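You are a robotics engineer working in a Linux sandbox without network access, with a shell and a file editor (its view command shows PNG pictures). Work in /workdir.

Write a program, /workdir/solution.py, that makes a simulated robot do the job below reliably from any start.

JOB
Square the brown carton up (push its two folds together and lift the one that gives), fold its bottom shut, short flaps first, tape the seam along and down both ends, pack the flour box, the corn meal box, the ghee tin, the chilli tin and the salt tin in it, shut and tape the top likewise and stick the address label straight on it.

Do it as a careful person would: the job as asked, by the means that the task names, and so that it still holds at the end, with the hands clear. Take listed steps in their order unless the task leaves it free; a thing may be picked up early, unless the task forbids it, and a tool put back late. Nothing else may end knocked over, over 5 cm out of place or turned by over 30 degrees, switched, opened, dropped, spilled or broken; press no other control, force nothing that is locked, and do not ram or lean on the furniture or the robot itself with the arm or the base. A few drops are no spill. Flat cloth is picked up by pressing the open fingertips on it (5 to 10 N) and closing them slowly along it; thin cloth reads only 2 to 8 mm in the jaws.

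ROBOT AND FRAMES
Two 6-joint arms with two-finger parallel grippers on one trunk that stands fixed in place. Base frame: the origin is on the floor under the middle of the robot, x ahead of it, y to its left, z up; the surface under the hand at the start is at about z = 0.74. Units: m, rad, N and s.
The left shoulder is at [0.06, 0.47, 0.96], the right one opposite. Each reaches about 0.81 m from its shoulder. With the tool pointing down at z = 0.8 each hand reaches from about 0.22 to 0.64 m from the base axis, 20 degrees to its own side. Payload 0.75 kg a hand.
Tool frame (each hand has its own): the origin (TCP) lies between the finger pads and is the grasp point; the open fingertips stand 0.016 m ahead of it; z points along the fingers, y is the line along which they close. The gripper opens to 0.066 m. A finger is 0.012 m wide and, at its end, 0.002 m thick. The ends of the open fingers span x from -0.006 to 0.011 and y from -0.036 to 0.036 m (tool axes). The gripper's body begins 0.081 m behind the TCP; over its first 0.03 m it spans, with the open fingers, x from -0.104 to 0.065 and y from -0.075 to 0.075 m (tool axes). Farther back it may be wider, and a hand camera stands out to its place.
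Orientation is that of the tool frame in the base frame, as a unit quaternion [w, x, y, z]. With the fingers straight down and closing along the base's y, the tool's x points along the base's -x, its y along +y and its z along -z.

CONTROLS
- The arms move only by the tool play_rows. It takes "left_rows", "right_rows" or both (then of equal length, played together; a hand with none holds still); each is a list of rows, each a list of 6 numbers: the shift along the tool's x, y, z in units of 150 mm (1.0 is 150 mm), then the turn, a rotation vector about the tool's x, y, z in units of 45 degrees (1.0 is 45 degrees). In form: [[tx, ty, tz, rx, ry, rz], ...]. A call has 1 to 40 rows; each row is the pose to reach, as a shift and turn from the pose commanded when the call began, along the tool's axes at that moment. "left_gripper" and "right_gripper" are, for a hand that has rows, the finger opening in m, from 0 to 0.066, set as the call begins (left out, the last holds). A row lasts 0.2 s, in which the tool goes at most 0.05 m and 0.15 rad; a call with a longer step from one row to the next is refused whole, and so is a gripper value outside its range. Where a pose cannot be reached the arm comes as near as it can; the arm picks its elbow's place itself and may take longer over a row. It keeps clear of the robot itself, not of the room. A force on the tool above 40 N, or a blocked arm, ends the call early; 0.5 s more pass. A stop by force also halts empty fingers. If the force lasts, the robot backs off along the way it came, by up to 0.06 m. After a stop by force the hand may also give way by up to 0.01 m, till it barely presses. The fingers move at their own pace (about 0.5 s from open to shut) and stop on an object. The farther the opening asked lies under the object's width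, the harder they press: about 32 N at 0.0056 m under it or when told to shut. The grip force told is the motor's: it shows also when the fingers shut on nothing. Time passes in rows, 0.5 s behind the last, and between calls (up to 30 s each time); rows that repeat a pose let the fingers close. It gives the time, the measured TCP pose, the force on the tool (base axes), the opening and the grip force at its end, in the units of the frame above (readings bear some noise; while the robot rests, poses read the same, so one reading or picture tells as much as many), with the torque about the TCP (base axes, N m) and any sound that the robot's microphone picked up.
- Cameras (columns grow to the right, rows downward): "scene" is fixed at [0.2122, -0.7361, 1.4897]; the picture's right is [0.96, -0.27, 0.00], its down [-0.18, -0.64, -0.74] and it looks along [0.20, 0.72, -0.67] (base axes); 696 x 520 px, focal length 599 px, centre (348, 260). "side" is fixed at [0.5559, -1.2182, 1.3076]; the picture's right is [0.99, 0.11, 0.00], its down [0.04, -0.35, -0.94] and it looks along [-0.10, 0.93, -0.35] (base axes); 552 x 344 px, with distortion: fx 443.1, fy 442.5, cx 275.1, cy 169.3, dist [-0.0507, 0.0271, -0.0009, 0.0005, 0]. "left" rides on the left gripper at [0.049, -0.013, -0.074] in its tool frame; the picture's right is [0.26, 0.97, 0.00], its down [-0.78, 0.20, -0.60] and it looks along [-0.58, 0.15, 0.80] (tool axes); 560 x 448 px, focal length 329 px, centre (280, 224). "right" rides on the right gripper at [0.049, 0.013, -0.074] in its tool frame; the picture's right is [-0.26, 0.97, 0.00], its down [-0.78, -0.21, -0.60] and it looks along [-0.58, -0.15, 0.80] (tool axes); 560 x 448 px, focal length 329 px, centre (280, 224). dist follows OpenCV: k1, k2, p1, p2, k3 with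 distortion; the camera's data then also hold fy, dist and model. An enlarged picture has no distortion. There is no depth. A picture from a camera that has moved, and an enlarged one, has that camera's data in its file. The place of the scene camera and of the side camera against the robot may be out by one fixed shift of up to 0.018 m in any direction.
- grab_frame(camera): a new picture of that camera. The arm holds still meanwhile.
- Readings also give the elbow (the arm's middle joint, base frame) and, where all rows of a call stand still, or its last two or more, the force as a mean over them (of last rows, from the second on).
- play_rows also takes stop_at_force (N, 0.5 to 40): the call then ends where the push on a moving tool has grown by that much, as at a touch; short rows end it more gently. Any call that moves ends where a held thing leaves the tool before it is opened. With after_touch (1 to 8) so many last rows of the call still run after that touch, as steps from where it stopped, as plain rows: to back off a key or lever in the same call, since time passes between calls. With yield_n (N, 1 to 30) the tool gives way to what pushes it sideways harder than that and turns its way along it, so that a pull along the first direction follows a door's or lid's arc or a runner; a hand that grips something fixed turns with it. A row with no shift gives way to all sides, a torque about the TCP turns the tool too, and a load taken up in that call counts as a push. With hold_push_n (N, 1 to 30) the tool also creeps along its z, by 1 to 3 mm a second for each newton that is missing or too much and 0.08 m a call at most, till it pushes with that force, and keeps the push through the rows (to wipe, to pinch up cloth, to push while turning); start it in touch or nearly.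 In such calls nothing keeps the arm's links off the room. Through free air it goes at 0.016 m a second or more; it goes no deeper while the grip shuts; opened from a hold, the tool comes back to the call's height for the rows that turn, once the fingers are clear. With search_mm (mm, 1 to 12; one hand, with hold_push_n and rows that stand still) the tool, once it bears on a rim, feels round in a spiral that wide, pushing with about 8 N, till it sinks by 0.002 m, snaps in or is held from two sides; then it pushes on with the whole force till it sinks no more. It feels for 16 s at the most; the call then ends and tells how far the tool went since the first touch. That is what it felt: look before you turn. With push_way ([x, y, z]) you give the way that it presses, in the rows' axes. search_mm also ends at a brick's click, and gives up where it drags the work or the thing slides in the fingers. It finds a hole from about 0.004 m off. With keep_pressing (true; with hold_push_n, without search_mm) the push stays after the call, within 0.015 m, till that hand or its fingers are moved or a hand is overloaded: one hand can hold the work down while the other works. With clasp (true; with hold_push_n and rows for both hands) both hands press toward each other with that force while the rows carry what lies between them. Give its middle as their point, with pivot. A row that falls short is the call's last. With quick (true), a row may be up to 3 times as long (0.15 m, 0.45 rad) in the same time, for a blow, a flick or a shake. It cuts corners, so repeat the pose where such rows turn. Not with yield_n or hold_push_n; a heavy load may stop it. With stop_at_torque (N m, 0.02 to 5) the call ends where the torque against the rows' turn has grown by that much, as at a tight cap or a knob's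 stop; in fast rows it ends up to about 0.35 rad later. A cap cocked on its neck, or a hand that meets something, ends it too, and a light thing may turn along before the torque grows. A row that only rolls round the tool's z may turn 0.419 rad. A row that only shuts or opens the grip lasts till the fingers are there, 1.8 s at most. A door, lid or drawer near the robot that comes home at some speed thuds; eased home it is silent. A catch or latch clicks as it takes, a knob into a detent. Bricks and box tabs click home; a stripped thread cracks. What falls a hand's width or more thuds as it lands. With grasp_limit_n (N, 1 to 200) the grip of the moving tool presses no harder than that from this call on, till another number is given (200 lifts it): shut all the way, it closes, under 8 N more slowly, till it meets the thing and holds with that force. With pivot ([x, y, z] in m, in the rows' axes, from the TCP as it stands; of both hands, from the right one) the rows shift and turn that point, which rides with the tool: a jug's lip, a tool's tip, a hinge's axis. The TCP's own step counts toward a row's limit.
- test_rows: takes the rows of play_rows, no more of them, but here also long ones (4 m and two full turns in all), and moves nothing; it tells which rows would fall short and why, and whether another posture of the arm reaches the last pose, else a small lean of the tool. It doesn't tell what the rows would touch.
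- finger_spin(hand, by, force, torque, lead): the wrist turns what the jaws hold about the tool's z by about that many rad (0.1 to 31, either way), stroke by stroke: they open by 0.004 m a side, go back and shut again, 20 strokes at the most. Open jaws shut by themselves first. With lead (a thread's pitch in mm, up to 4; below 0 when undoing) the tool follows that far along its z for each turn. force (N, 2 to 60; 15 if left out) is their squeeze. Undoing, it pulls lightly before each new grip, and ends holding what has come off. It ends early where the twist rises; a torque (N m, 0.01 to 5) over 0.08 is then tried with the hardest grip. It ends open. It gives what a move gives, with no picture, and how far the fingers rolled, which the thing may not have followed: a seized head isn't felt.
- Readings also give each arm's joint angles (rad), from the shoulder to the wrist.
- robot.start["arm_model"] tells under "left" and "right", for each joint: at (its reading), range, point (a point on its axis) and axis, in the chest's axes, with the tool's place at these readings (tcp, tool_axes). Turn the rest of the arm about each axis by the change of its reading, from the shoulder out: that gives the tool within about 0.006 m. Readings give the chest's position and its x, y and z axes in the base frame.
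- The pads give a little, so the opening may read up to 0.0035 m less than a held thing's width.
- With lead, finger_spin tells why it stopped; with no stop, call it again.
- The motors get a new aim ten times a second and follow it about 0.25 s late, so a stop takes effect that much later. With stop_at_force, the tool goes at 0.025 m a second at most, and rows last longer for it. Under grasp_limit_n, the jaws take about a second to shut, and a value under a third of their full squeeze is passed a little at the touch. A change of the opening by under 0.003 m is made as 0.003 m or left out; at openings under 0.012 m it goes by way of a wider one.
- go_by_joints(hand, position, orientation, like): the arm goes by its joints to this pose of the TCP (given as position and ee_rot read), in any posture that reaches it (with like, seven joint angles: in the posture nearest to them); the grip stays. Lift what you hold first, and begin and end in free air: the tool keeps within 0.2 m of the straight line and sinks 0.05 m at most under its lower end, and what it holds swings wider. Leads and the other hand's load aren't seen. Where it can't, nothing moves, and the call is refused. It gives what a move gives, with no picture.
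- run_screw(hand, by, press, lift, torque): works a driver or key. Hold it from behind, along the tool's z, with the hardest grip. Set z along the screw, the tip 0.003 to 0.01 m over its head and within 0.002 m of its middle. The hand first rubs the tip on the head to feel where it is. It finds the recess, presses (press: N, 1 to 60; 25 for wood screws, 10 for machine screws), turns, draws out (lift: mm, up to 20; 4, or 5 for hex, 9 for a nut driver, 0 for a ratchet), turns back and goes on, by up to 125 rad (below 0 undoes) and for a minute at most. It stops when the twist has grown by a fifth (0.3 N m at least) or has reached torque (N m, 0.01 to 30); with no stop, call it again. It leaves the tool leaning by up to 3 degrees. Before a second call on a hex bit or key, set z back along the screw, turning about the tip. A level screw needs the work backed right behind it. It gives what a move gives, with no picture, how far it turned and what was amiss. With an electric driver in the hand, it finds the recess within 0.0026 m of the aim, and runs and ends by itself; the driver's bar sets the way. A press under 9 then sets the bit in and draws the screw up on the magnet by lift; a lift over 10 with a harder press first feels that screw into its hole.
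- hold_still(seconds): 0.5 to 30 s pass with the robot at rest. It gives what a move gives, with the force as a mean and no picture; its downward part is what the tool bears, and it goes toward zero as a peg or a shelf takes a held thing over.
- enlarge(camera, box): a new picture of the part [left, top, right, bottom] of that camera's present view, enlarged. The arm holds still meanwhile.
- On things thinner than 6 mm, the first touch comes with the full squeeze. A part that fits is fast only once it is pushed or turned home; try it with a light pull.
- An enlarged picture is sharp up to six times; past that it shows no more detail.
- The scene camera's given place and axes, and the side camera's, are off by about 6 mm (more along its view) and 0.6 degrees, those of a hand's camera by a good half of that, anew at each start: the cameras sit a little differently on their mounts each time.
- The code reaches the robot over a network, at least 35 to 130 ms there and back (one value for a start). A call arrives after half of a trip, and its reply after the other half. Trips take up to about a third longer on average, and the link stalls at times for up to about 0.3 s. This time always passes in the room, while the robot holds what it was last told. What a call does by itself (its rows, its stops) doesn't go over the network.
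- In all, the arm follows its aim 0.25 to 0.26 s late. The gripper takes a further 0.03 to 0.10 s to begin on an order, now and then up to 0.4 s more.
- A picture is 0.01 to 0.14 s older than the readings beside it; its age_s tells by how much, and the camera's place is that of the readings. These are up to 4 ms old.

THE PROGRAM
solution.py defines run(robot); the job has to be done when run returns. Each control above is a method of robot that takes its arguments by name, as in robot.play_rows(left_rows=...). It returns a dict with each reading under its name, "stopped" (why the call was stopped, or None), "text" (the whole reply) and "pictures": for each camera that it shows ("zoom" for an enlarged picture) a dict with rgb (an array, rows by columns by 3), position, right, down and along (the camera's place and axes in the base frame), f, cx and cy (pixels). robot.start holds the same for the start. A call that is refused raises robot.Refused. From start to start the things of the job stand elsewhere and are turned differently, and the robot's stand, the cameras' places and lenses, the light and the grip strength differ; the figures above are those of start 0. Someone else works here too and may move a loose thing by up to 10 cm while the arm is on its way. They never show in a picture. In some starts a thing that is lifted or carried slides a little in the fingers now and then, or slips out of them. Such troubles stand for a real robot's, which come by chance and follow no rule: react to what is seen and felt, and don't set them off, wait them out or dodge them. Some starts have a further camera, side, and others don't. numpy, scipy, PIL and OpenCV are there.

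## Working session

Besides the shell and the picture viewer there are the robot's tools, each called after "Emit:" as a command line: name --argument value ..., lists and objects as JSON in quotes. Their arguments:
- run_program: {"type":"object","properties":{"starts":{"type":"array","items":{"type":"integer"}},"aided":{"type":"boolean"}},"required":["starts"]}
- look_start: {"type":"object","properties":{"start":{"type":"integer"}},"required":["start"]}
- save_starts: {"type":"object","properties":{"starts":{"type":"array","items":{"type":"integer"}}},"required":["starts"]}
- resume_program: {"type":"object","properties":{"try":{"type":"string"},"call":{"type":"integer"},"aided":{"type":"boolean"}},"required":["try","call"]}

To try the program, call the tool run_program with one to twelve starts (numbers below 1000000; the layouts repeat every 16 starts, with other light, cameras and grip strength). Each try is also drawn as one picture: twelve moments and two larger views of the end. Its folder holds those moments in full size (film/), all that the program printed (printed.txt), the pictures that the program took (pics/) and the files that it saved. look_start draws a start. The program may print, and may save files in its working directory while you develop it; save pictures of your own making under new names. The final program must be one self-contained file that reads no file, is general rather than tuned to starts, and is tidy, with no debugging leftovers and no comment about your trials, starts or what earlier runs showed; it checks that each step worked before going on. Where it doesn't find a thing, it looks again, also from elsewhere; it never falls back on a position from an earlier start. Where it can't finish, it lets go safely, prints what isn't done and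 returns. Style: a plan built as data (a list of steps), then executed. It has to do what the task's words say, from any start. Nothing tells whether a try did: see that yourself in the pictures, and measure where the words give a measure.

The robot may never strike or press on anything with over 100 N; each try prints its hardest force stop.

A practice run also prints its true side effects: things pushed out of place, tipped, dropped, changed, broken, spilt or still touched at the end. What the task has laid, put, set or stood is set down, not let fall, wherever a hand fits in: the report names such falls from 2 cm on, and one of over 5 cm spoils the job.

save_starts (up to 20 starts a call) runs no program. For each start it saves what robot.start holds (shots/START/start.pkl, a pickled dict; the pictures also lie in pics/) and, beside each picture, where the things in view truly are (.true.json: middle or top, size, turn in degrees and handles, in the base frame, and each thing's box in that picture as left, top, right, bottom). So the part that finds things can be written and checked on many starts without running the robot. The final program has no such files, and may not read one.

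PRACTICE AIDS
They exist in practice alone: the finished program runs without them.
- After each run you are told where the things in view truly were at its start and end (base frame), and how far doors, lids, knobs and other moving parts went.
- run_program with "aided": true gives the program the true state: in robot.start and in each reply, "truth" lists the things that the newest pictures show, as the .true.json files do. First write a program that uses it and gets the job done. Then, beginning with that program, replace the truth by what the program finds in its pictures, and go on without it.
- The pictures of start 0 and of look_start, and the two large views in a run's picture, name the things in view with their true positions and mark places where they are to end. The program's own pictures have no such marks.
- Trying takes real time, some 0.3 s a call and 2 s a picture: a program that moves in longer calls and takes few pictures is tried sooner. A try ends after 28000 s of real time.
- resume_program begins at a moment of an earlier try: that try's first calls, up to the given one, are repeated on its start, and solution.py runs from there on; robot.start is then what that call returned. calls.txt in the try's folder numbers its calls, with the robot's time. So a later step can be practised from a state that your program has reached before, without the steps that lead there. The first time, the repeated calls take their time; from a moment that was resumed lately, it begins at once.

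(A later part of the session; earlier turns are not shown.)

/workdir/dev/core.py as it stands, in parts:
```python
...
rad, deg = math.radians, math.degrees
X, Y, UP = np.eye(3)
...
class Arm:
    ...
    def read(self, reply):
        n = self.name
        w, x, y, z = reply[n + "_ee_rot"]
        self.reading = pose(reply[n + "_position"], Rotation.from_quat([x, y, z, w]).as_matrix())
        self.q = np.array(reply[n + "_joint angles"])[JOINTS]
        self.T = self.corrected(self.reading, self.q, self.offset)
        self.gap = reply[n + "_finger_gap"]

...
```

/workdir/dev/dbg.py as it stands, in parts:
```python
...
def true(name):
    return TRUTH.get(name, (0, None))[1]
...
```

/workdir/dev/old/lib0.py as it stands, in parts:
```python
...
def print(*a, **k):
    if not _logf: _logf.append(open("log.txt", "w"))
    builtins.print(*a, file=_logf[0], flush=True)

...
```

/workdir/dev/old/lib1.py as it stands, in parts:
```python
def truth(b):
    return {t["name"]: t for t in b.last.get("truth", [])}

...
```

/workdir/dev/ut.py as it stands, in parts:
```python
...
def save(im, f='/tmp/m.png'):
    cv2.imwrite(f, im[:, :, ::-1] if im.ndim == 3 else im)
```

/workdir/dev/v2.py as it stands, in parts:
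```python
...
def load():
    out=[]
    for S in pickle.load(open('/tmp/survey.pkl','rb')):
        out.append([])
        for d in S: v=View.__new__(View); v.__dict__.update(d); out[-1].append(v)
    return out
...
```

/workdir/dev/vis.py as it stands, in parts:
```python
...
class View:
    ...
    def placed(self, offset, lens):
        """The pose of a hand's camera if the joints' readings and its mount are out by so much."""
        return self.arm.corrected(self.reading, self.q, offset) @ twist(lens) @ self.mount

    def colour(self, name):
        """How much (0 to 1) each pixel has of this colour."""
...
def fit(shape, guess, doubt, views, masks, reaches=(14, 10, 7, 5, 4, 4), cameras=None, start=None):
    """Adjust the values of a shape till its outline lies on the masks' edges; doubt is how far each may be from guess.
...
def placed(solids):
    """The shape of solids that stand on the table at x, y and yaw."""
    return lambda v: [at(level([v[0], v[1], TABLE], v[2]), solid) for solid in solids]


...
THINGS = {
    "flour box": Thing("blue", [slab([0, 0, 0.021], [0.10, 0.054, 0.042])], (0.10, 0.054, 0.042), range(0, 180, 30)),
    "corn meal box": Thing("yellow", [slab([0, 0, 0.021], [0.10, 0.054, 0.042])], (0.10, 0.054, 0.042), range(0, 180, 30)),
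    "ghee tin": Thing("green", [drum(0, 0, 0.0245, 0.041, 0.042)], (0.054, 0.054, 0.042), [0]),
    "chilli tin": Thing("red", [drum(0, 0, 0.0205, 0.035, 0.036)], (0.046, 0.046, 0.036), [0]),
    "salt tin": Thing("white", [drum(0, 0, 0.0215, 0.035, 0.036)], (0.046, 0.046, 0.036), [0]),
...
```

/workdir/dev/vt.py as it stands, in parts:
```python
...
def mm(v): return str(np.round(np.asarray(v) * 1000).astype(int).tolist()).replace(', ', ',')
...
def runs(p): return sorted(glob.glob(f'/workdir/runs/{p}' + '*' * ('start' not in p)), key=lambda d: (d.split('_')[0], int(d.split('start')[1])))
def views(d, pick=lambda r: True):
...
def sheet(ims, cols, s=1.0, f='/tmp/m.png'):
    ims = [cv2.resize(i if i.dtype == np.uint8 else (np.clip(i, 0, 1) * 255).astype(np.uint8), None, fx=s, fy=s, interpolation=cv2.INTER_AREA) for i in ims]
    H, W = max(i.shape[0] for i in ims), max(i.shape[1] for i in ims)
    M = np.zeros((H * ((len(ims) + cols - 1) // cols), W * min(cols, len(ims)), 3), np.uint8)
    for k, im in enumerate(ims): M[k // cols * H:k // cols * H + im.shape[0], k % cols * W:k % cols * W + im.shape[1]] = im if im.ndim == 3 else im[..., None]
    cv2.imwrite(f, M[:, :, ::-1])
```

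```bash
cd /workdir; ls runs | tail -12; ls shots | sort -n | tr '\n' ' '; cat dev/vt.py; cat dev/dryhook.py; cat /tmp/t1.py; cat dev/mk.sh; grep -h "edge" runs/106_*/log.txt | head -30
```

```text
104_start2
105_start2
106_start0
106_start1
106_start10
106_start11
106_start13
106_start14
106_start15
106_start4
106_start5
106_start9
0 1 2 3 4 5 6 7 8 9 10 11 12 13 14 15 import pickle, glob, json, sys, time
for f in ('core', 'vis'): exec(open(f'/workdir/dev/{f}.py').read())
def use(*fs):
    for f in fs: exec(open(f'/workdir/dev/{f}.py').read(), globals())
np.set_printoptions(precision=3, suppress=True, linewidth=200)
def mm(v): return str(np.round(np.asarray(v) * 1000).astype(int).tolist()).replace(', ', ',')
def log(*a, **k): pass
def runs(p): return sorted(glob.glob(f'/workdir/runs/{p}' + '*' * ('start' not in p)), key=lambda d: (d.split('_')[0], int(d.split('start')[1])))
def views(d, pick=lambda r: True):
    if '/' not in d: d = runs(d)[0]
    f = open(d + '/views.pkl', 'rb'); arms = {}
    for v in pickle.load(f):
        a = Arm.__new__(Arm); a.__dict__.update(v); arms[a.name] = a
    out = []
    while True:
        try: r = pickle.load(f)
        except EOFError: break
        if not pick(r): continue
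        a = arms[r['arm']]; a.reading, a.q, a.offset, a.lens, a.gap = r['reading'], r['q'], r['offset'], r['lens'], r['gap']
        a.T = a.corrected(a.reading, a.q, a.offset)
        C = r['reading'] @ r['mount']
        v = View(dict(rgb=cv2.imdecode(np.frombuffer(r['rgb'], np.uint8), 1), f=r['f'], cx=r['centre'][0], cy=r['centre'][1], position=C[:3, 3], right=C[:3, 0], down=C[:3, 1], along=C[:3, 2]), a)
        v.n, v.step, v.truth, v.fresh, v.T = r['n'], r['step'], r['truth'], r['fresh'], a.T; out.append(v)
    return out
def draw(view, solids, col=(0, 255, 0), im=None, k=1):
    im = cv2.resize(view.rgb, None, fx=k, fy=k, interpolation=cv2.INTER_CUBIC) if im is None else im
    u = view.pixels(np.concatenate(solids)); i, j, t, n = view.outline(solids, None, 3)
    for p in u[i] * (1 - t) + u[j] * t: cv2.circle(im, tuple(np.round(((p + 0.5) * k - 0.5) * 4).astype(int).tolist()), 2, col, -1, cv2.LINE_AA, 2)
    return im
def crop(view, im, p, r, size=200, k=1):
    u = (view.pixels(np.asarray(p)) + 0.5) * k - 0.5; s = size / (2 * k * r * view.f / np.linalg.norm(p - view.camera[:3, 3]))
    return cv2.warpAffine(im, np.array([[s, 0, size / 2 - s * u[0]], [0, s, size / 2 - s * u[1]]]), (size, size), flags=cv2.INTER_CUBIC)
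def sheet(ims, cols, s=1.0, f='/tmp/m.png'):
    ims = [cv2.resize(i if i.dtype == np.uint8 else (np.clip(i, 0, 1) * 255).astype(np.uint8), None, fx=s, fy=s, interpolation=cv2.INTER_AREA) for i in ims]
    H, W = max(i.shape[0] for i in ims), max(i.shape[1] for i in ims)
    M = np.zeros((H * ((len(ims) + cols - 1) // cols), W * min(cols, len(ims)), 3), np.uint8)
    for k, im in enumerate(ims): M[k // cols * H:k // cols * H + im.shape[0], k % cols * W:k % cols * W + im.shape[1]] = im if im.ndim == 3 else im[..., None]
    cv2.imwrite(f, M[:, :, ::-1])

def dry_hook(job):
    """stand-ins for everything that needs the real world"""
    G = globals()
    EDGE=[.27,.261,.175,.22,.28,.27,.22,.165,.18,.27,.18,.335,.228,.255,.318,.273]
    GUN={0:(.53,-.24,0),1:(.478,-.258,2),2:(.384,-.151,10),3:(.424,-.199,0),4:(.47,-.2,10),5:(.51,-.235,10),6:(.40,-.21,20),7:(.40,-.27,5),8:(.506,-.183,-1),9:(.51,-.24,15),10:(.47,-.25,0),11:(.6,-.18,3),12:(.515,-.269,-1),13:(.48,-.25,15),14:(.534,-.151,10),15:(.463,-.239,16)}
    i = job.robot.r.k
    c = true('brown carton') or dict(centre=[.376,.085],yaw=-91); y = rad(c['yaw'])
    job.box = level([*(np.array(c['centre'][:2])+0.075*heading(y)[:2]),TABLE],y); job.near=max(EDGE[i],0.17); job.far=max(job.near+0.36,at(job.box,FLAT)[...,0].max()); job.left=0.62
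    for n in GOODS:
        t = true(n) or dict(centre=[0.45,0.45],yaw=0); job.spots[n] = level([*t['centre'][:2],TABLE],rad(t['yaw']+90))
    g=GUN[i]; job.spots['tape gun']=level([*g[:2],TABLE],rad(g[2])); t=true('address label'); job.spots['label']=level([*t['centre'][:2],TABLE],rad(t['yaw']+90))
    job.park(); G['FIRST'] = 2
    G['find'] = lambda name, views, allowed: job.spots[name] if views else None
    G['track'] = lambda name, view, F: F
    G['swing'] = lambda score, x, hinges: x; G['coverage'] = lambda *a: 0; G['PLAN'] = [s._replace(worked=lambda job: True) if 'tape' in s.name or 'label' in s.name else s for s in PLAN]
    G['shows'] = G['holds'] = G['holds_gun'] = lambda *a: True
    for k in ('check_flat', 'check_spot', 'check_box', 'check_gun', 'check_roller', 'check_label', 'state', 'brief'): G[k] = lambda *a, **k: 0
    G['fit'] = lambda shape, guess, *a, **k: (np.array(guess, float), 1.0, 100)
    G['line_up'] = lambda *a: True; Bot.listen = lambda s: 'rip'
    G['cardboard'] = lambda v: v
    class V:
        arm = None; n = 0; rgb = np.zeros((2, 2, 3), np.uint8); f = centre = reading = q = mount = 0
    Job.view = lambda s, arm: type("W", (V,), dict(arm=arm))(); G["standing"] = lambda job: lambda v: np.zeros((1, 8, 3))
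import sys, os
sys.argv = ['dry.py']
exec(open('/workdir/dev/dry.py').read())
def setup(k, stop):
    G = {'__name__': 'solution'}; exec(compile(open('/workdir/solution.py').read() + open('/workdir/dev/dryhook.py').read() + f"\nSTOP={stop}\n", 'solution.py', 'exec'), G)
    f = Fake(k); G['run'](f); return G, G['JOB'][0]
#!/bin/bash
cd /workdir/dev; cat "$@" > /workdir/solution.py; python3 -m py_compile /workdir/solution.py
   edge -0.27699999999999986 628.131519317627 25.786307856440544
   edge 0.6230000000000001 73.32254493236542 0.0
   edge -0.26499999999999985 227.84316158294678 12.318164274096489
   edge 0.6290000000000001 57.0 0.0
   edge -0.23499999999999982 330.9853868484497 39.04447700083256
   edge 0.6260000000000001 65.97649002075195 0.0
   edge -0.3249999999999999 651.3473091125488 20.380376670509577
   edge 0.7280000000000002 29.0 2.0
   edge -0.27399999999999985 608.5537033081055 21.640195801854134
   edge 0.6290000000000001 81.0 0.0
   edge -0.3219999999999999 519.2062721252441 16.614536464214325
   edge 0.7220000000000002 30.0 2.079285204410553
   edge -0.27099999999999985 549.3461990356445 31.68256837502122
   edge 0.6230000000000001 76.0 0.0
   edge -0.27699999999999986 533.1240425109863 19.381171092391014
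   edge 0.6770000000000002 39.49880933761597 0.1758001744747162
   edge -0.27399999999999985 571.444091796875 23.302172020077705
   edge 0.6260000000000001 53.0 0.0
   edge -0.27999999999999986 570.5600280761719 37.731985583901405
   edge 0.6290000000000001 68.81203985214233 0.0
```

```bash
cd /workdir; python3 - <<'E'
from PIL import Image
import glob
ims=[]
for k in range(16):
    f=glob.glob(f'shots/{k}/pics/*scene.png')[0]
    ims.append(Image.open(f).convert('RGB').resize((464,347)))
W=Image.new('RGB',(464*4,347*4))
for i,m in enumerate(ims): W.paste(m,((i%4)*464,(i//4)*347))
W.save('/tmp/m.png')
E
```

```text
(no output)
```

View /tmp/m.png

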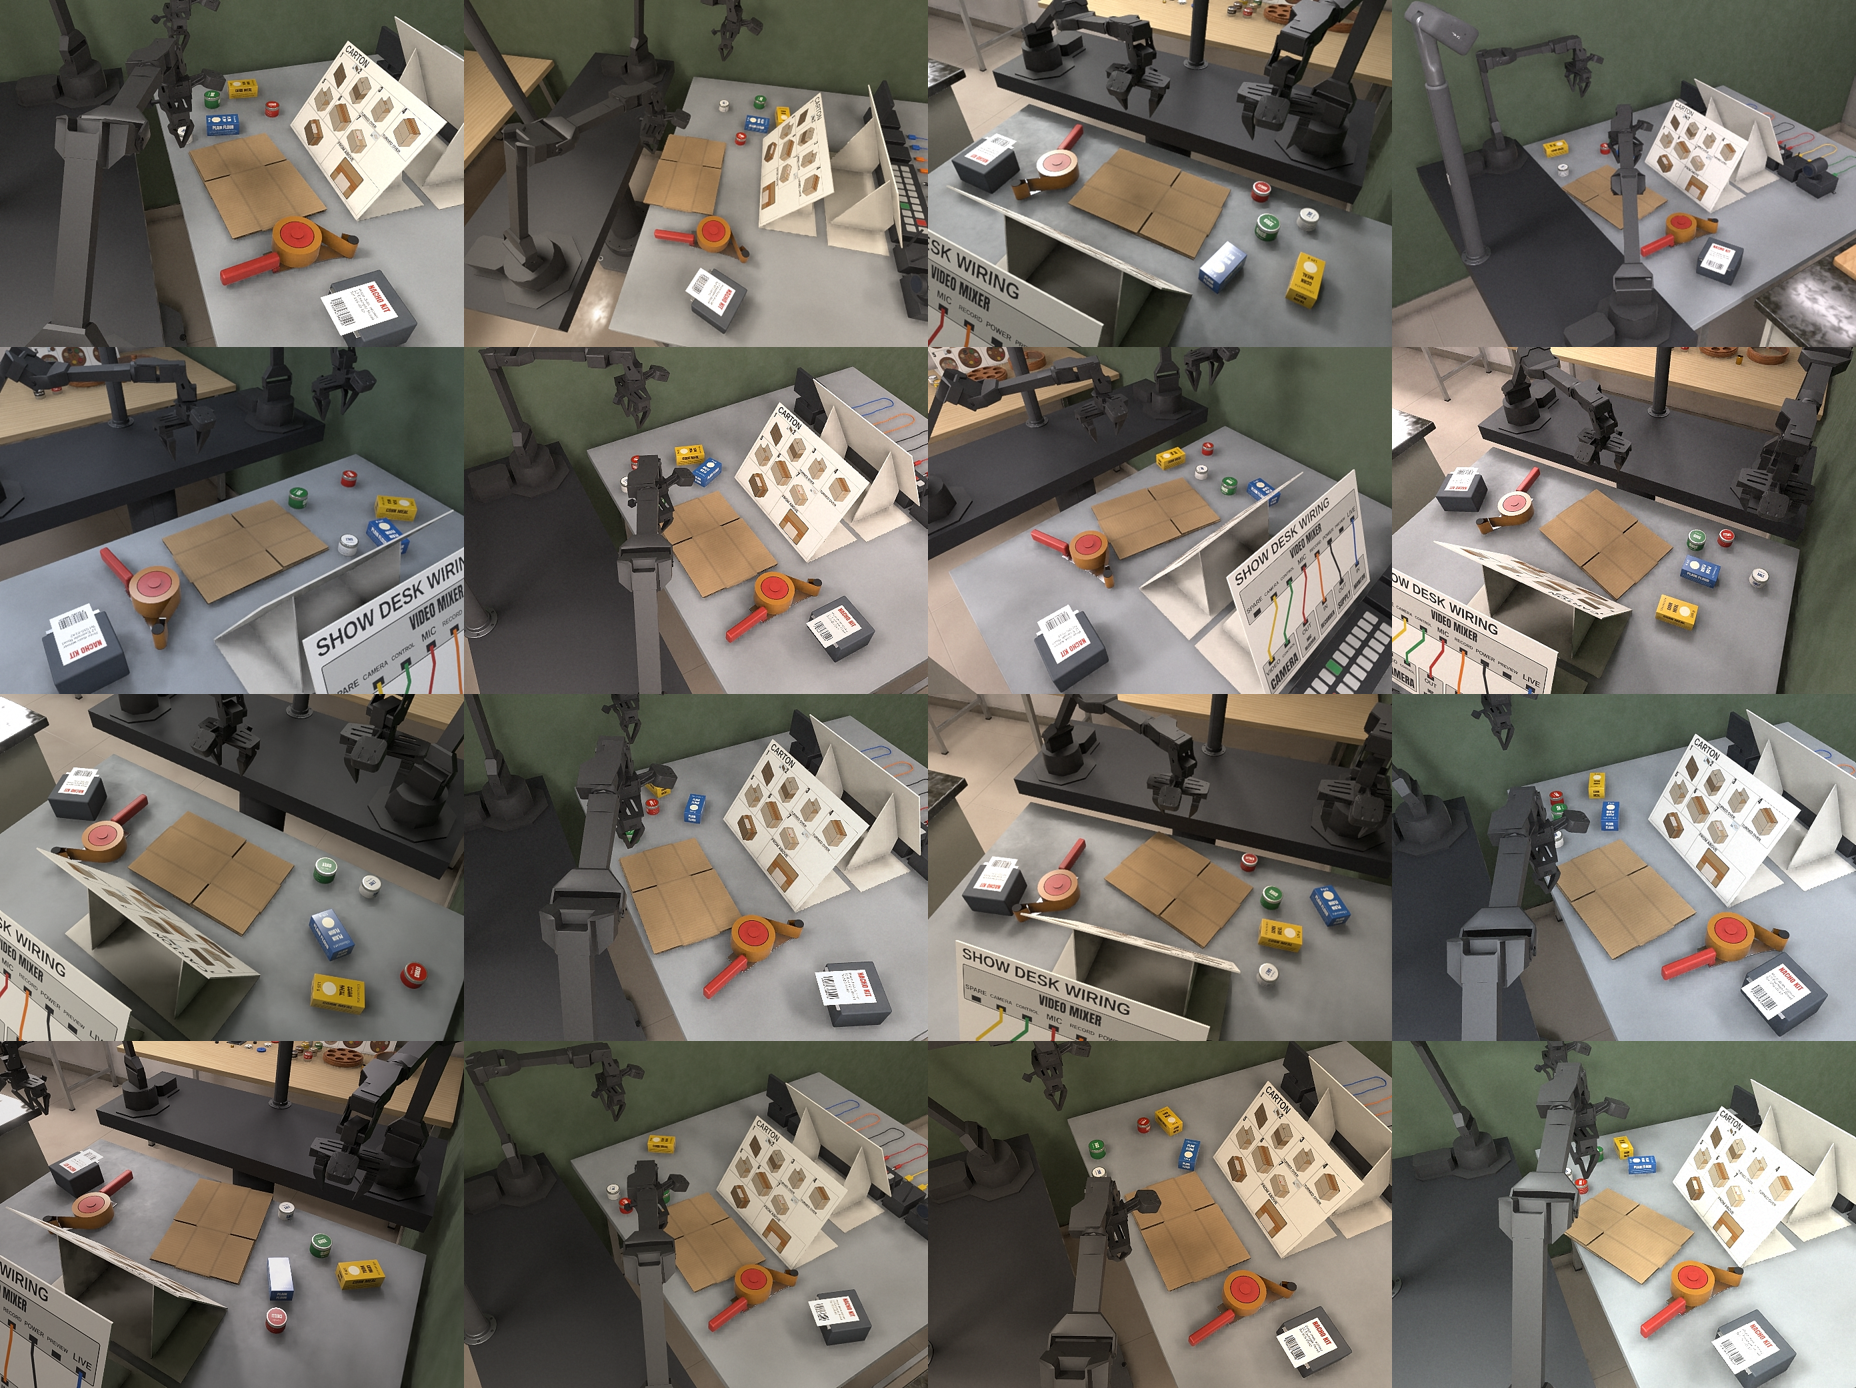

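```bash
cd /workdir; python3 - <<'E'
import glob, json
for k in range(16):
    T={}
    for f in glob.glob(f'shots/{k}/pics/*.true.json'):
        for t in json.load(open(f))['things']: T[t['name']]=t
    print(k, ' '.join(f"{n[:4]}({T[n]['centre'][0]*1000:.0f},{T[n]['centre'][1]*1000:.0f}"+(f",{T[n]['yaw']:.0f})" if 'box' in n else ')') for n in ("flour box", "corn meal box", "ghee tin", "chilli tin", "salt tin") if n in T))
print(list(T))
E
grep -h "aside" runs/106_*/log.txt; grep -h "NOTE\|REFUSED" runs/106_*/log.txt | cut -c1-170 | sort | uniq -c | sort -rn | head -20
```

```text
0 flou(452,278,-101) corn(575,474,-98) ghee(455,432) chil(633,324) salt(328,259)
1 flou(620,308,-93) corn(731,370,6) ghee(624,458) chil(559,208) salt(461,404)
2 flou(495,374,74) corn(442,542,-91) ghee(342,431) chil(230,383) salt(267,513)
3 flou(594,340,102) corn(336,544,82) ghee(608,475) chil(525,426) salt(286,375)
4 flou(654,399,-104) corn(580,515,138) ghee(398,312) chil(397,517) salt(622,294)
5 flou(597,292,114) corn(585,402,-109) ghee(396,262) chil(403,452) salt(329,366)
6 flou(626,404,-100) corn(265,304,-10) ghee(525,344) chil(314,462) salt(403,332)
7 flou(393,371,1) corn(541,351,-175) ghee(291,327) chil(242,409) salt(341,530)
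8 flou(456,448,-35) corn(575,519,24) ghee(298,356) chil(446,635) salt(280,470)
9 flou(608,311,-37) corn(540,492,10) ghee(369,281) chil(481,382)
10 flou(315,455,-58) corn(451,340,-175) ghee(340,303) chil(228,221) salt(568,326)
11 flou(587,405,154) corn(614,587,156) ghee(444,489) chil(460,574) salt(392,374)
12 flou(501,315,-61) corn(394,485,35) ghee(350,370) chil(609,354) salt(268,235)
13 flou(455,362,-10) corn(603,507,-128) ghee(462,255) chil(333,277) salt(327,361)
14 flou(652,369,-37) corn(653,546,9) ghee(374,515) chil(564,565) salt(346,404)
15 flou(608,331,-108) corn(592,470,-7) ghee(478,466) chil(363,296) salt(333,382)
['brown carton', 'flour box', 'brown carton inside', 'corn meal box', 'ghee tin', 'chilli tin', 'salt tin', 'address label', 'brown carton back bottom flap', 'brown carton right bottom flap', 'brown carton front bottom flap', 'brown carton left bottom flap', 'brown carton back wall', 'brown carton right wall', 'brown carton left wall', 'brown carton left top flap']
   aside flour box [347,490,740] 16
   aside flour box [347,490,740] 16
   aside salt tin [340,370,740] 16
   aside salt tin [340,370,740] 16
   aside ghee tin [472,480,740] 15
   aside ghee tin [472,480,740] 15
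    set_aside(job, name, taken[taken[:, 2] < TABLE + 0.06], box)
  File "solution.py", line 1148, in set_aside
   aside chilli tin [337,460,740] 16
   aside chilli tin [337,460,740] 16
   aside ghee tin [561,310,740] 15
   aside ghee tin [561,310,740] 15
   aside flour box [572,410,740] 17
   aside flour box [572,410,740] 17
   aside chilli tin [434,360,740] 17
   aside chilli tin [434,360,740] 17
   aside ghee tin [454,360,740] 15
   aside ghee tin [454,360,740] 15
   aside ghee tin [431,340,740] 19
   aside ghee tin [431,340,740] 19
   aside ghee tin [407,470,740] 15
   aside ghee tin [407,470,740] 15
     49       NOTE hardest press of base, trunk or arm so far 40 N
      3       NOTE the left upper arm leant on something, up to 21 N 
      3       NOTE the left upper arm leant on something, up to 16 N 
      2       REFUSED it found no way there; nothing moved
      2       NOTE the left upper arm leant on something, up to 25 N 
      2       NOTE the left upper arm leant on something, up to 23 N 
      2       NOTE the left upper arm leant on something, up to 18 N 
      2       NOTE the left upper arm leant on something, up to 15 N 
      2       NOTE the left upper arm leant on something, up to 10 N 
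      2       NOTE left hand out of reach, approached as far as the arm can row 4 (row 4: the arm would meet the robot's body; short by 0.014 m and 0.0 rad)
      1       NOTE the left upper arm leant on something, up to 40 N 
      1       NOTE the left upper arm leant on something, up to 39 N 
      1       NOTE the left upper arm leant on something, up to 28 N 
      1       NOTE the left upper arm leant on something, up to 26 N 
      1       NOTE the left upper arm leant on something, up to 24 N 
      1       NOTE the left upper arm leant on something, up to 20 N 
      1       NOTE the left upper arm leant on something, up to 19 N 
      1       NOTE the left upper arm leant on something, up to 14 N 
      1       NOTE the left upper arm leant on something, up to 11 N 
      1       NOTE right hand out of reach, approached as far as the arm can row 5 (row 5: the arm would meet the robot's body; short by 0.012 m and 0.0 rad)
```

```bash
cd /workdir/dev; ./sec 106_start10 2 170 | head -40; ./sec 106_start1 10 150 | head -30;  ./sec 106_start1 2 150 | head -30
```

```text
== 2 make room (call 56, 115 s, view 23)
 site [370,40] -105 [149,84,50,63,23,35]
 site [370,20] 155 [55,34,117,80,54,24,47]
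 site [365,20] 90 [51,73,40,155,105,42]
 site [380,40] 140 [14,37,70,35,15,70]
 site [380,40] 150 [92,12,131,90,52,44,134]
 site [375,30] 160 [14,90,101,32,130]
 spot ghee tin [345,303] off [5,0] 
 track ghee tin [0,1] 0.0 1.0 80 view 24
 at ghee tin L lag=[-2,-1,0] g=66.0
 shut L lag=[-2,-1,1] g=52.9
 aside ghee tin [472,480,740] 15
 aside ghee tin [472,480,740] 15
 down ghee tin L lag=[-2,1,0] g=52.9 C[387,111,742] y-110 t0 Fb=0 L=2 Lb=0 Lt=0 Rt=-0
 NOTE the left upper arm leant on something, up to 39 N 
 NOTE hardest press of base, trunk or arm so far 39 N
 spot chilli tin [234,222] off [6,1] 
 NOTE the left upper arm leant on something, up to 40 N 
 NOTE hardest press of base, trunk or arm so far 40 N
 ANCHOR left [-24,-16,-2]
 NOTE hardest press of base, trunk or arm so far 40 N
 NOTE hardest press of base, trunk or arm so far 40 N
 NOTE hardest press of base, trunk or arm so far 40 N
 NOTE hardest press of base, trunk or arm so far 40 N
 track chilli tin [0,-1] -0.0 1.0 66 view 26
 NOTE left hand out of reach, approached as far as the arm can row 4 (row 4: the arm would meet the robot's body; short by 0.014 m and 0.0 rad)
 NOTE hardest press of base, trunk or arm so far 40 N
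 ANCHOR left [-2,-1,-25]
 NOTE hardest press of base, trunk or arm so far 40 N
 at chilli tin L lag=[0,0,1] g=65.8
 NOTE hardest press of base, trunk or arm so far 40 N
 shut L lag=[0,-1,1] g=0.0
 NOTE hardest press of base, trunk or arm so far 40 N
 NOTE hardest press of base, trunk or arm so far 40 N
 NOTE the left upper arm leant on something, up to 14 N 
 NOTE hardest press of base, trunk or arm so far 40 N
 spot chilli tin [234,221] off [6,0] 
 NOTE the left upper arm leant on something, up to 16 N 
 NOTE hardest press of base, trunk or arm so far 40 N
 NOTE hardest press of base, trunk or arm so far 40 N
== 10 pack the goods (call 351, 760 s, view 58)
 watch [380,38] 138.4 0.87 148
 spot ghee tin [615,463] off [-9,5] 
 track ghee tin [-2,2] 0.0 0.46 40 view 60
 spot ghee tin [615,463] off [-9,5] 
 track ghee tin [-2,3] 0.0 0.46 40 view 62
 spot ghee tin [615,463] off [-9,5] 
 track ghee tin [-1,2] 0.0 0.46 40 view 64
 spot ghee tin [615,462] off [-9,4] 
 track ghee tin [-2,3] -0.0 0.46 40 view 66
 spot ghee tin [613,463] off [-11,5] 
 track ghee tin [0,2] 0.0 0.46 40 view 68
 spot ghee tin [615,463] off [-9,5] 
 track ghee tin [-2,2] 0.0 0.46 40 view 70
Traceback (most recent call last):
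 File "solution.py", line 2158, in run
 carry_out(job, step)
 ~~~~~~~~~^^^^^^^^^^^
 File "solution.py", line 2036, in carry_out
 step.act(job)
 ~~~~~~~~^^^^^
 File "solution.py", line 1866, in pack
 transfer(job, name, lambda F: box() @ slot, lean, 0.2)
 ~~~~~~~~^^^^^^^^^^^^^^^^^^^^^^^^^^^^^^^^^^^^^^^^^^^^^^
 File "solution.py", line 1131, in transfer
 raise Trouble(f"the {name} could not be picked up and carried")
<run_path>.Trouble: the ghee tin could not be picked up and carried

== 2 make room (call 53, 103 s, view 22)
 site [400,20] 155 [27,14,114,80,54,54,40]
 site [395,20] 90 [30,55,40,155,135,42]
 site [380,40] 140 [14,37,40,65,15,51]
 site [380,40] 150 [92,12,120,60,82,44,116]
 site [375,30] 160 [14,60,131,32,112]
```

```bash
cd /workdir/dev; ./b 'STOP=-1' '
def after(job):
    L = job.L
    job.park()
    def test(poses):
        steps = [inv(L.cmd) @ T for T in poses]
        return job.robot.r.test_rows(left_rows=[np.r_[D[:3, 3] / 0.15, rotvec(D[:3, :3]) / (math.pi / 4)].tolist() for D in steps])
    res = []
    first = True
    for y in (0.22, 0.4):
      for yaw in (90, 135, 180, 225):
        for lean in (15, 0, -15, -30):
            line = []
            for x in (0.2, 0.215, 0.23, 0.245, 0.26, 0.28):
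                T = level([x, y, TABLE], rad(yaw)) @ grip_of("chilli tin", lean)
                r = test([shifted(T, 0.08 * UP + 0.03 * X), shifted(T, 0.04 * UP), T])
                if first: log({k: v for k, v in r.items() if k != "truth"}); first = False
                res.append((x, y, yaw, lean, r["text"]))
    pickle.dump(res, open("res.pkl", "wb"))
'
```

```text
(no output)
```

Emit:
run_program --starts '[10]' --aided true

```text
start 10: the program ran to its end; ended at 18 s after 194 calls; force stops 0; side effects: none; picture: runs/107_start10/film.png
truly, at the start (base frame, m): brown carton middle [0.387, 0.111, 0.742], turned -110.0 degrees; flour box middle [0.315, 0.455, 0.761], turned -58.0 degrees; brown carton inside top [0.345, 0.127, 0.818], turned -110.0 degrees; corn meal box middle [0.451, 0.34, 0.761], turned -175.0 degrees; ghee tin middle [0.34, 0.303, 0.761], turned -114.0 degrees; chilli tin middle [0.228, 0.221, 0.758], turned -87.0 degrees; salt tin middle [0.568, 0.326, 0.758], turned -19.0 degrees; address label middle [0.539, -0.428, 0.815], turned -80.0 degrees; brown carton back bottom flap middle [0.251, 0.002, 0.751], turned to 0.0 degrees (shut 90.0, open 0.0); brown carton back wall middle [0.334, -0.029, 0.751], turned to 178.0 degrees (shut 90.0, open 0.0); brown carton right wall middle [0.324, -0.058, 0.744], turned to 2.0 degrees (shut 90.0, open 0.0); brown carton back top flap middle [0.418, -0.06, 0.751], turned to 0.0 degrees (shut 90.0, open 0.0); brown carton front bottom flap middle [0.304, 0.142, 0.742], turned to 0.0 degrees (shut 90.0, open 0.0); brown carton right top flap middle [0.403, -0.087, 0.744], turned to -0.0 degrees (shut 90.0, open 0.0); brown carton left bottom flap middle [0.318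, 0.169, 0.748], turned to 0.0 degrees (shut 90.0, open 0.0); brown carton left wall middle [0.397, 0.139, 0.748], turned to 2.0 degrees (shut 90.0, open 0.0)
truly, at the end (base frame, m): brown carton middle [0.387, 0.111, 0.742], turned -110.0 degrees; flour box middle [0.315, 0.455, 0.761], turned -58.0 degrees; brown carton inside top [0.345, 0.127, 0.818], turned -110.0 degrees; corn meal box middle [0.451, 0.34, 0.761], turned -175.0 degrees; ghee tin middle [0.34, 0.303, 0.761], turned -114.0 degrees; chilli tin middle [0.228, 0.221, 0.758], turned -87.0 degrees; salt tin middle [0.568, 0.326, 0.758], turned -19.0 degrees; address label middle [0.539, -0.428, 0.815], turned -80.0 degrees; red tape gun middle [0.47, -0.27, 0.769], turned -2.0 degrees; brown carton left bottom flap middle [0.318, 0.169, 0.748], turned to 0.0 degrees (shut 90.0, open 0.0); brown carton front bottom flap middle [0.304, 0.142, 0.742], turned to 0.0 degrees (shut 90.0, open 0.0); brown carton left wall middle [0.397, 0.139, 0.748], turned to 2.0 degrees (shut 90.0, open 0.0); label feeder middle [0.565, -0.423, 0.777], turned -80.0 degrees; brown carton left top flap middle [0.477, 0.11, 0.748], turned to 0.0 degrees (shut 90.0, open 0.0); brown carton right top flap middle [0.403, -0.087, 0.744], turned to -0.0 degrees (shut 90.0, open 0.0); brown carton right wall middle [0.324, -0.058, 0.744], turned to 2.0 degrees (shut 90.0, open 0.0)
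truly, parts that move: brown carton back bottom flap turns from 90 (shut) to 0 (open) degrees: 0 at the start, 0 to 0 on the way, 0 at the end; brown carton back wall turns from 90 (shut) to 0 (open) degrees: 178 at the start, 178 to 178 on the way, 178 at the end; brown carton right wall turns from 90 (shut) to 0 (open) degrees: 2 at the start, 2 to 2 on the way, 2 at the end; brown carton back top flap turns from 90 (shut) to 0 (open) degrees: 0 at the start, 0 to 0 on the way, 0 at the end; brown carton front bottom flap turns from 90 (shut) to 0 (open) degrees: 0 at the start, 0 to 0 on the way, 0 at the end; brown carton right top flap turns from 90 (shut) to 0 (open) degrees: -0 at the start, -0 to -0 on the way, -0 at the end; brown carton left bottom flap turns from 90 (shut) to 0 (open) degrees: 0 at the start, 0 to 0 on the way, 0 at the end; brown carton left wall turns from 90 (shut) to 0 (open) degrees: 2 at the start, 2 to 2 on the way, 2 at the end
```

```bash
cd /workdir/runs/107_start10; head -3 log.txt | cut -c1-900; python3 - <<'E'
import pickle,re,collections
res=pickle.load(open('res.pkl','rb'))
print(res[0][4][:600])
rows=collections.OrderedDict()
for x,y,yaw,lean,t in res:
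    m=re.findall(r"row 3[^;]*; short by ([\d.]+)",t)
    why='B' if 'body' in t else ('J' if 'joint' in t else '')
    rows.setdefault((y,yaw,lean),[]).append((m[0] if m else '-')+why)
for k,v in rows.items(): print(k,v)
E
```

```text
== 0 find the carton (call 0, 0 s, view 0)
{'stopped': None, 'text': "left hand would fall short: row 2, 3 (row 2: the arm would meet the robot's body; short by 0.027 m and 0.0 rad; no clear posture reaches the last pose from here)", 'left hand would fall short': "row 2, 3 (row 2: the arm would meet the robot's body; short by 0.027 m and 0.0 rad; no clear posture reaches the last pose from here)", 'pictures': {}}
left hand would fall short: row 2, 3 (row 2: the arm would meet the robot's body; short by 0.027 m and 0.0 rad; no clear posture reaches the last pose from here)
(0.22, 90, 15) ['-B', '-B', '0.032B', '-', '-', '-']
(0.22, 90, 0) ['-B', '-B', '0.026B', '-', '-', '-']
(0.22, 90, -15) ['-B', '-B', '0.032B', '-', '-', '-']
(0.22, 90, -30) ['-B', '-B', '0.039B', '0.009B', '-', '-']
(0.22, 135, 15) ['-B', '-B', '0.04B', '0.022B', '-', '-']
(0.22, 135, 0) ['-B', '-B', '0.02B', '-', '-', '-']
(0.22, 135, -15) ['-B', '0.031B', '-', '-', '-', '-']
(0.22, 135, -30) ['-B', '-', '-', '-', '-', '-']
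(0.22, 180, 15) ['0.042B', '0.026B', '0.01B', '0.01B', '-', '-']
(0.22, 180, 0) ['0.016B', '-', '-', '-', '-', '-']
(0.22, 180, -15) ['-', '-', '-', '-', '-', '-']
(0.22, 180, -30) ['-', '-', '-', '-', '-', '-']
(0.22, 225, 15) ['-B', '-B', '0.04B', '0.022B', '-', '-']
(0.22, 225, 0) ['-B', '-B', '0.02B', '-', '-', '-']
(0.22, 225, -15) ['-B', '0.03B', '-', '-', '-', '-']
(0.22, 225, -30) ['-B', '-', '-', '-', '-', '-']
(0.4, 90, 15) ['-B', '-B', '-B', '-', '-', '-']
(0.4, 90, 0) ['-B', '-B', '0.03B', '-', '-', '-']
(0.4, 90, -15) ['-B', '-B', '0.033B', '-', '-', '-']
(0.4, 90, -30) ['-B', '-B', '0.041B', '0.009B', '-', '-']
(0.4, 135, 15) ['-B', '-B', '-B', '0.022B', '-', '-']
(0.4, 135, 0) ['-B', '-B', '0.021B', '-', '-', '-']
(0.4, 135, -15) ['-B', '0.032B', '-', '-', '-', '-']
(0.4, 135, -30) ['-B', '-', '-', '-', '-', '-']
(0.4, 180, 15) ['-B', '-B', '0.01B', '0.01B', '0.004B', '-']
(0.4, 180, 0) ['0.024B', '-', '-', '-', '-', '-']
(0.4, 180, -15) ['-', '-', '-', '-', '-', '-']
(0.4, 180, -30) ['-', '-', '-', '-', '-', '-']
(0.4, 225, 15) ['-B', '-B', '-B', '0.022B', '-', '-']
(0.4, 225, 0) ['-B', '-B', '0.021B', '-', '-', '-']
(0.4, 225, -15) ['-B', '0.031B', '-', '-', '-', '-']
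(0.4, 225, -30) ['-B', '-', '-', '-', '-', '-']
```

```bash
cd /workdir/dev; python3 - <<'E'
exec(open('vt.py').read())
vs=views('106_start1', lambda r: r['n'] in (59,60))
ims=[]
for v in vs:
    ims += [v.rgb, v.colour('green')]
vs=views('106_start0', lambda r: r['step']==10)
for v in vs:
    for n in ('chilli tin','salt tin','ghee tin'):
        t=v.truth.get(n)
        if t and n in v.fresh and np.linalg.norm(np.array(t['centre'])-v.T[:3,3])<0.09 and t['centre'][2]<0.763:
            ims += [v.rgb, v.colour(THINGS[n].colour)]
sheet(ims[:12],4,0.7)
E
```

```text
(no output)
```

View /tmp/m.png

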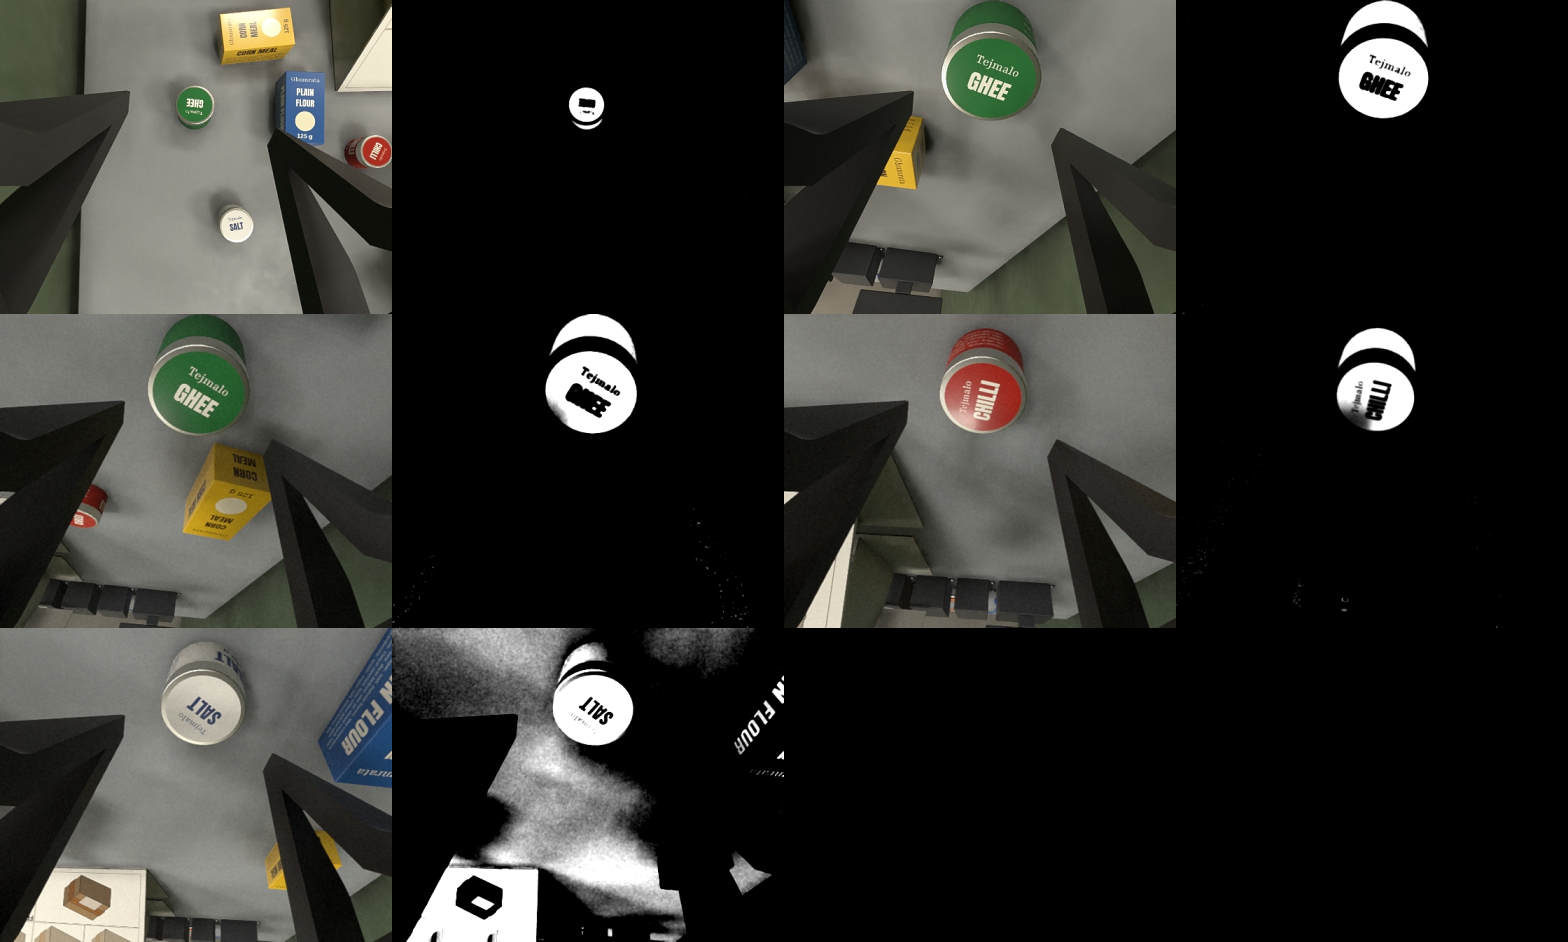

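```bash
cd /workdir/dev; python3 - <<'E'
exec(open('vt.py').read())
for d in runs('106'):
    out=[]
    for v in views(d, lambda r: r['step'] in (2,10,7,13)):
        for n in ('chilli tin','salt tin','ghee tin','flour box','corn meal box','tape gun'):
            t=v.truth.get(n if n!='tape gun' else 'red tape gun')
            if t and np.linalg.norm(np.array(t['centre'])-v.T[:3,3])<0.11 and t['centre'][2]<(0.763 if n!='tape gun' else 0.77) and v.T[2,3]>0.8 and (n=='tape gun')==(v.arm.name=='right') and np.linalg.norm((np.array(t['centre'])-v.T[:3,3])[:2])<0.07:
                thing=THINGS[n]; mask=v.colour(thing.colour)
                base=placed(thing.solids)
                shape=lambda x: [s+x[3]*UP for s in base(x)]
                g=[*t['centre'][:2], rad(t['yaw']+90*(n!='tape gun'))]
                x0,s0,_=fit(base,g,[0.01,0.01,0.05 if len(thing.turns)>1 else 1e-3],[v],[mask],(24,16,10,7,5,5))
                x,s,k=fit(shape,g+[0],[0.01,0.01,0.05 if len(thing.turns)>1 else 1e-3,0.005],[v],[mask],(24,16,10,7,5,5))
                out.append(f"{n[:4]} {s0:.2f}>{s:.2f} z{x[3]*1000:.1f} d{mm(x[:2]-x0[:2])}")
    print(d[-8:], '; '.join(out[:9]))
E
```

```text
6_start0 flou 1.00>1.00 z0.3 d[0,0]; salt 0.68>0.72 z2.5 d[-1,0]; tape 0.96>0.96 z0.2 d[0,0]; ghee 0.94>0.94 z-0.5 d[0,0]; chil 0.88>0.88 z0.2 d[0,0]; salt 0.87>0.87 z0.3 d[0,0]; flou 1.00>1.00 z0.4 d[0,0]; corn 0.90>0.90 z1.3 d[0,0]; tape 0.96>0.96 z0.2 d[0,0]
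6_start1 tape 0.93>0.96 z1.2 d[0,0]; tape 0.93>0.95 z1.7 d[0,0]; ghee 0.08>0.08 z0.1 d[-1,0]; ghee 0.08>0.08 z0.1 d[0,0]; ghee 0.09>0.08 z0.3 d[1,0]; ghee 0.06>0.07 z-0.4 d[0,1]; ghee 0.08>0.09 z0.2 d[0,0]; ghee 0.09>0.11 z-0.4 d[0,0]
6_start4 ghee 0.09>0.08 z-0.4 d[0,0]; ghee 1.00>1.00 z-1.5 d[0,0]; tape 0.92>0.95 z2.0 d[0,0]; ghee 0.72>0.82 z-2.2 d[1,0]; chil 1.00>1.00 z-1.3 d[1,0]; salt 0.76>0.78 z0.7 d[-1,0]; corn 0.99>1.00 z-1.1 d[1,1]; flou 1.00>1.00 z0.0 d[0,0]; tape 0.88>0.94 z2.0 d[1,0]
6_start5 ghee 1.00>1.00 z0.2 d[0,0]; tape 0.92>0.96 z1.6 d[0,0]; tape 0.92>0.93 z1.2 d[0,0]; tape 0.92>0.94 z1.3 d[0,0]; tape 0.92>0.94 z1.7 d[0,0]; tape 0.92>0.95 z1.9 d[0,0]
6_start9 ghee 1.00>1.00 z0.5 d[0,0]; tape 0.90>0.90 z-0.7 d[0,0]; tape 0.92>0.92 z-0.2 d[0,0]; tape 0.93>0.94 z-0.3 d[0,0]
_start10 ghee 1.00>1.00 z-1.0 d[0,0]; chil 1.00>1.00 z-0.8 d[0,0]; chil 1.00>1.00 z-0.7 d[0,0]; chil 1.00>1.00 z-0.9 d[0,0]; chil 1.00>1.00 z-0.4 d[0,0]; chil 1.00>1.00 z-0.8 d[0,0]; chil 1.00>1.00 z-0.6 d[0,0]
_start11 tape 0.94>0.95 z-0.4 d[0,0]; tape 0.93>0.93 z-0.6 d[0,0]
_start13 chil 1.00>1.00 z0.4 d[0,0]; ghee 0.90>1.00 z-2.7 d[1,0]; ghee 1.00>1.00 z-0.6 d[0,0]; tape 0.94>0.94 z-0.1 d[0,0]; ghee 0.75>0.80 z-1.9 d[1,0]; chil 1.00>1.00 z-0.6 d[0,0]; salt 0.82>0.85 z1.9 d[-1,0]; flou 1.00>1.00 z0.4 d[0,0]; corn 0.79>0.79 z-0.1 d[0,0]
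_start14 flou 0.66>1.00 z3.9 d[-1,0]; flou 0.61>1.00 z3.6 d[-1,-3]
_start15 chil 1.00>1.00 z0.4 d[0,0]; tape 0.89>0.91 z1.8 d[0,-1]; tape 0.85>0.90 z1.8 d[0,0]
```

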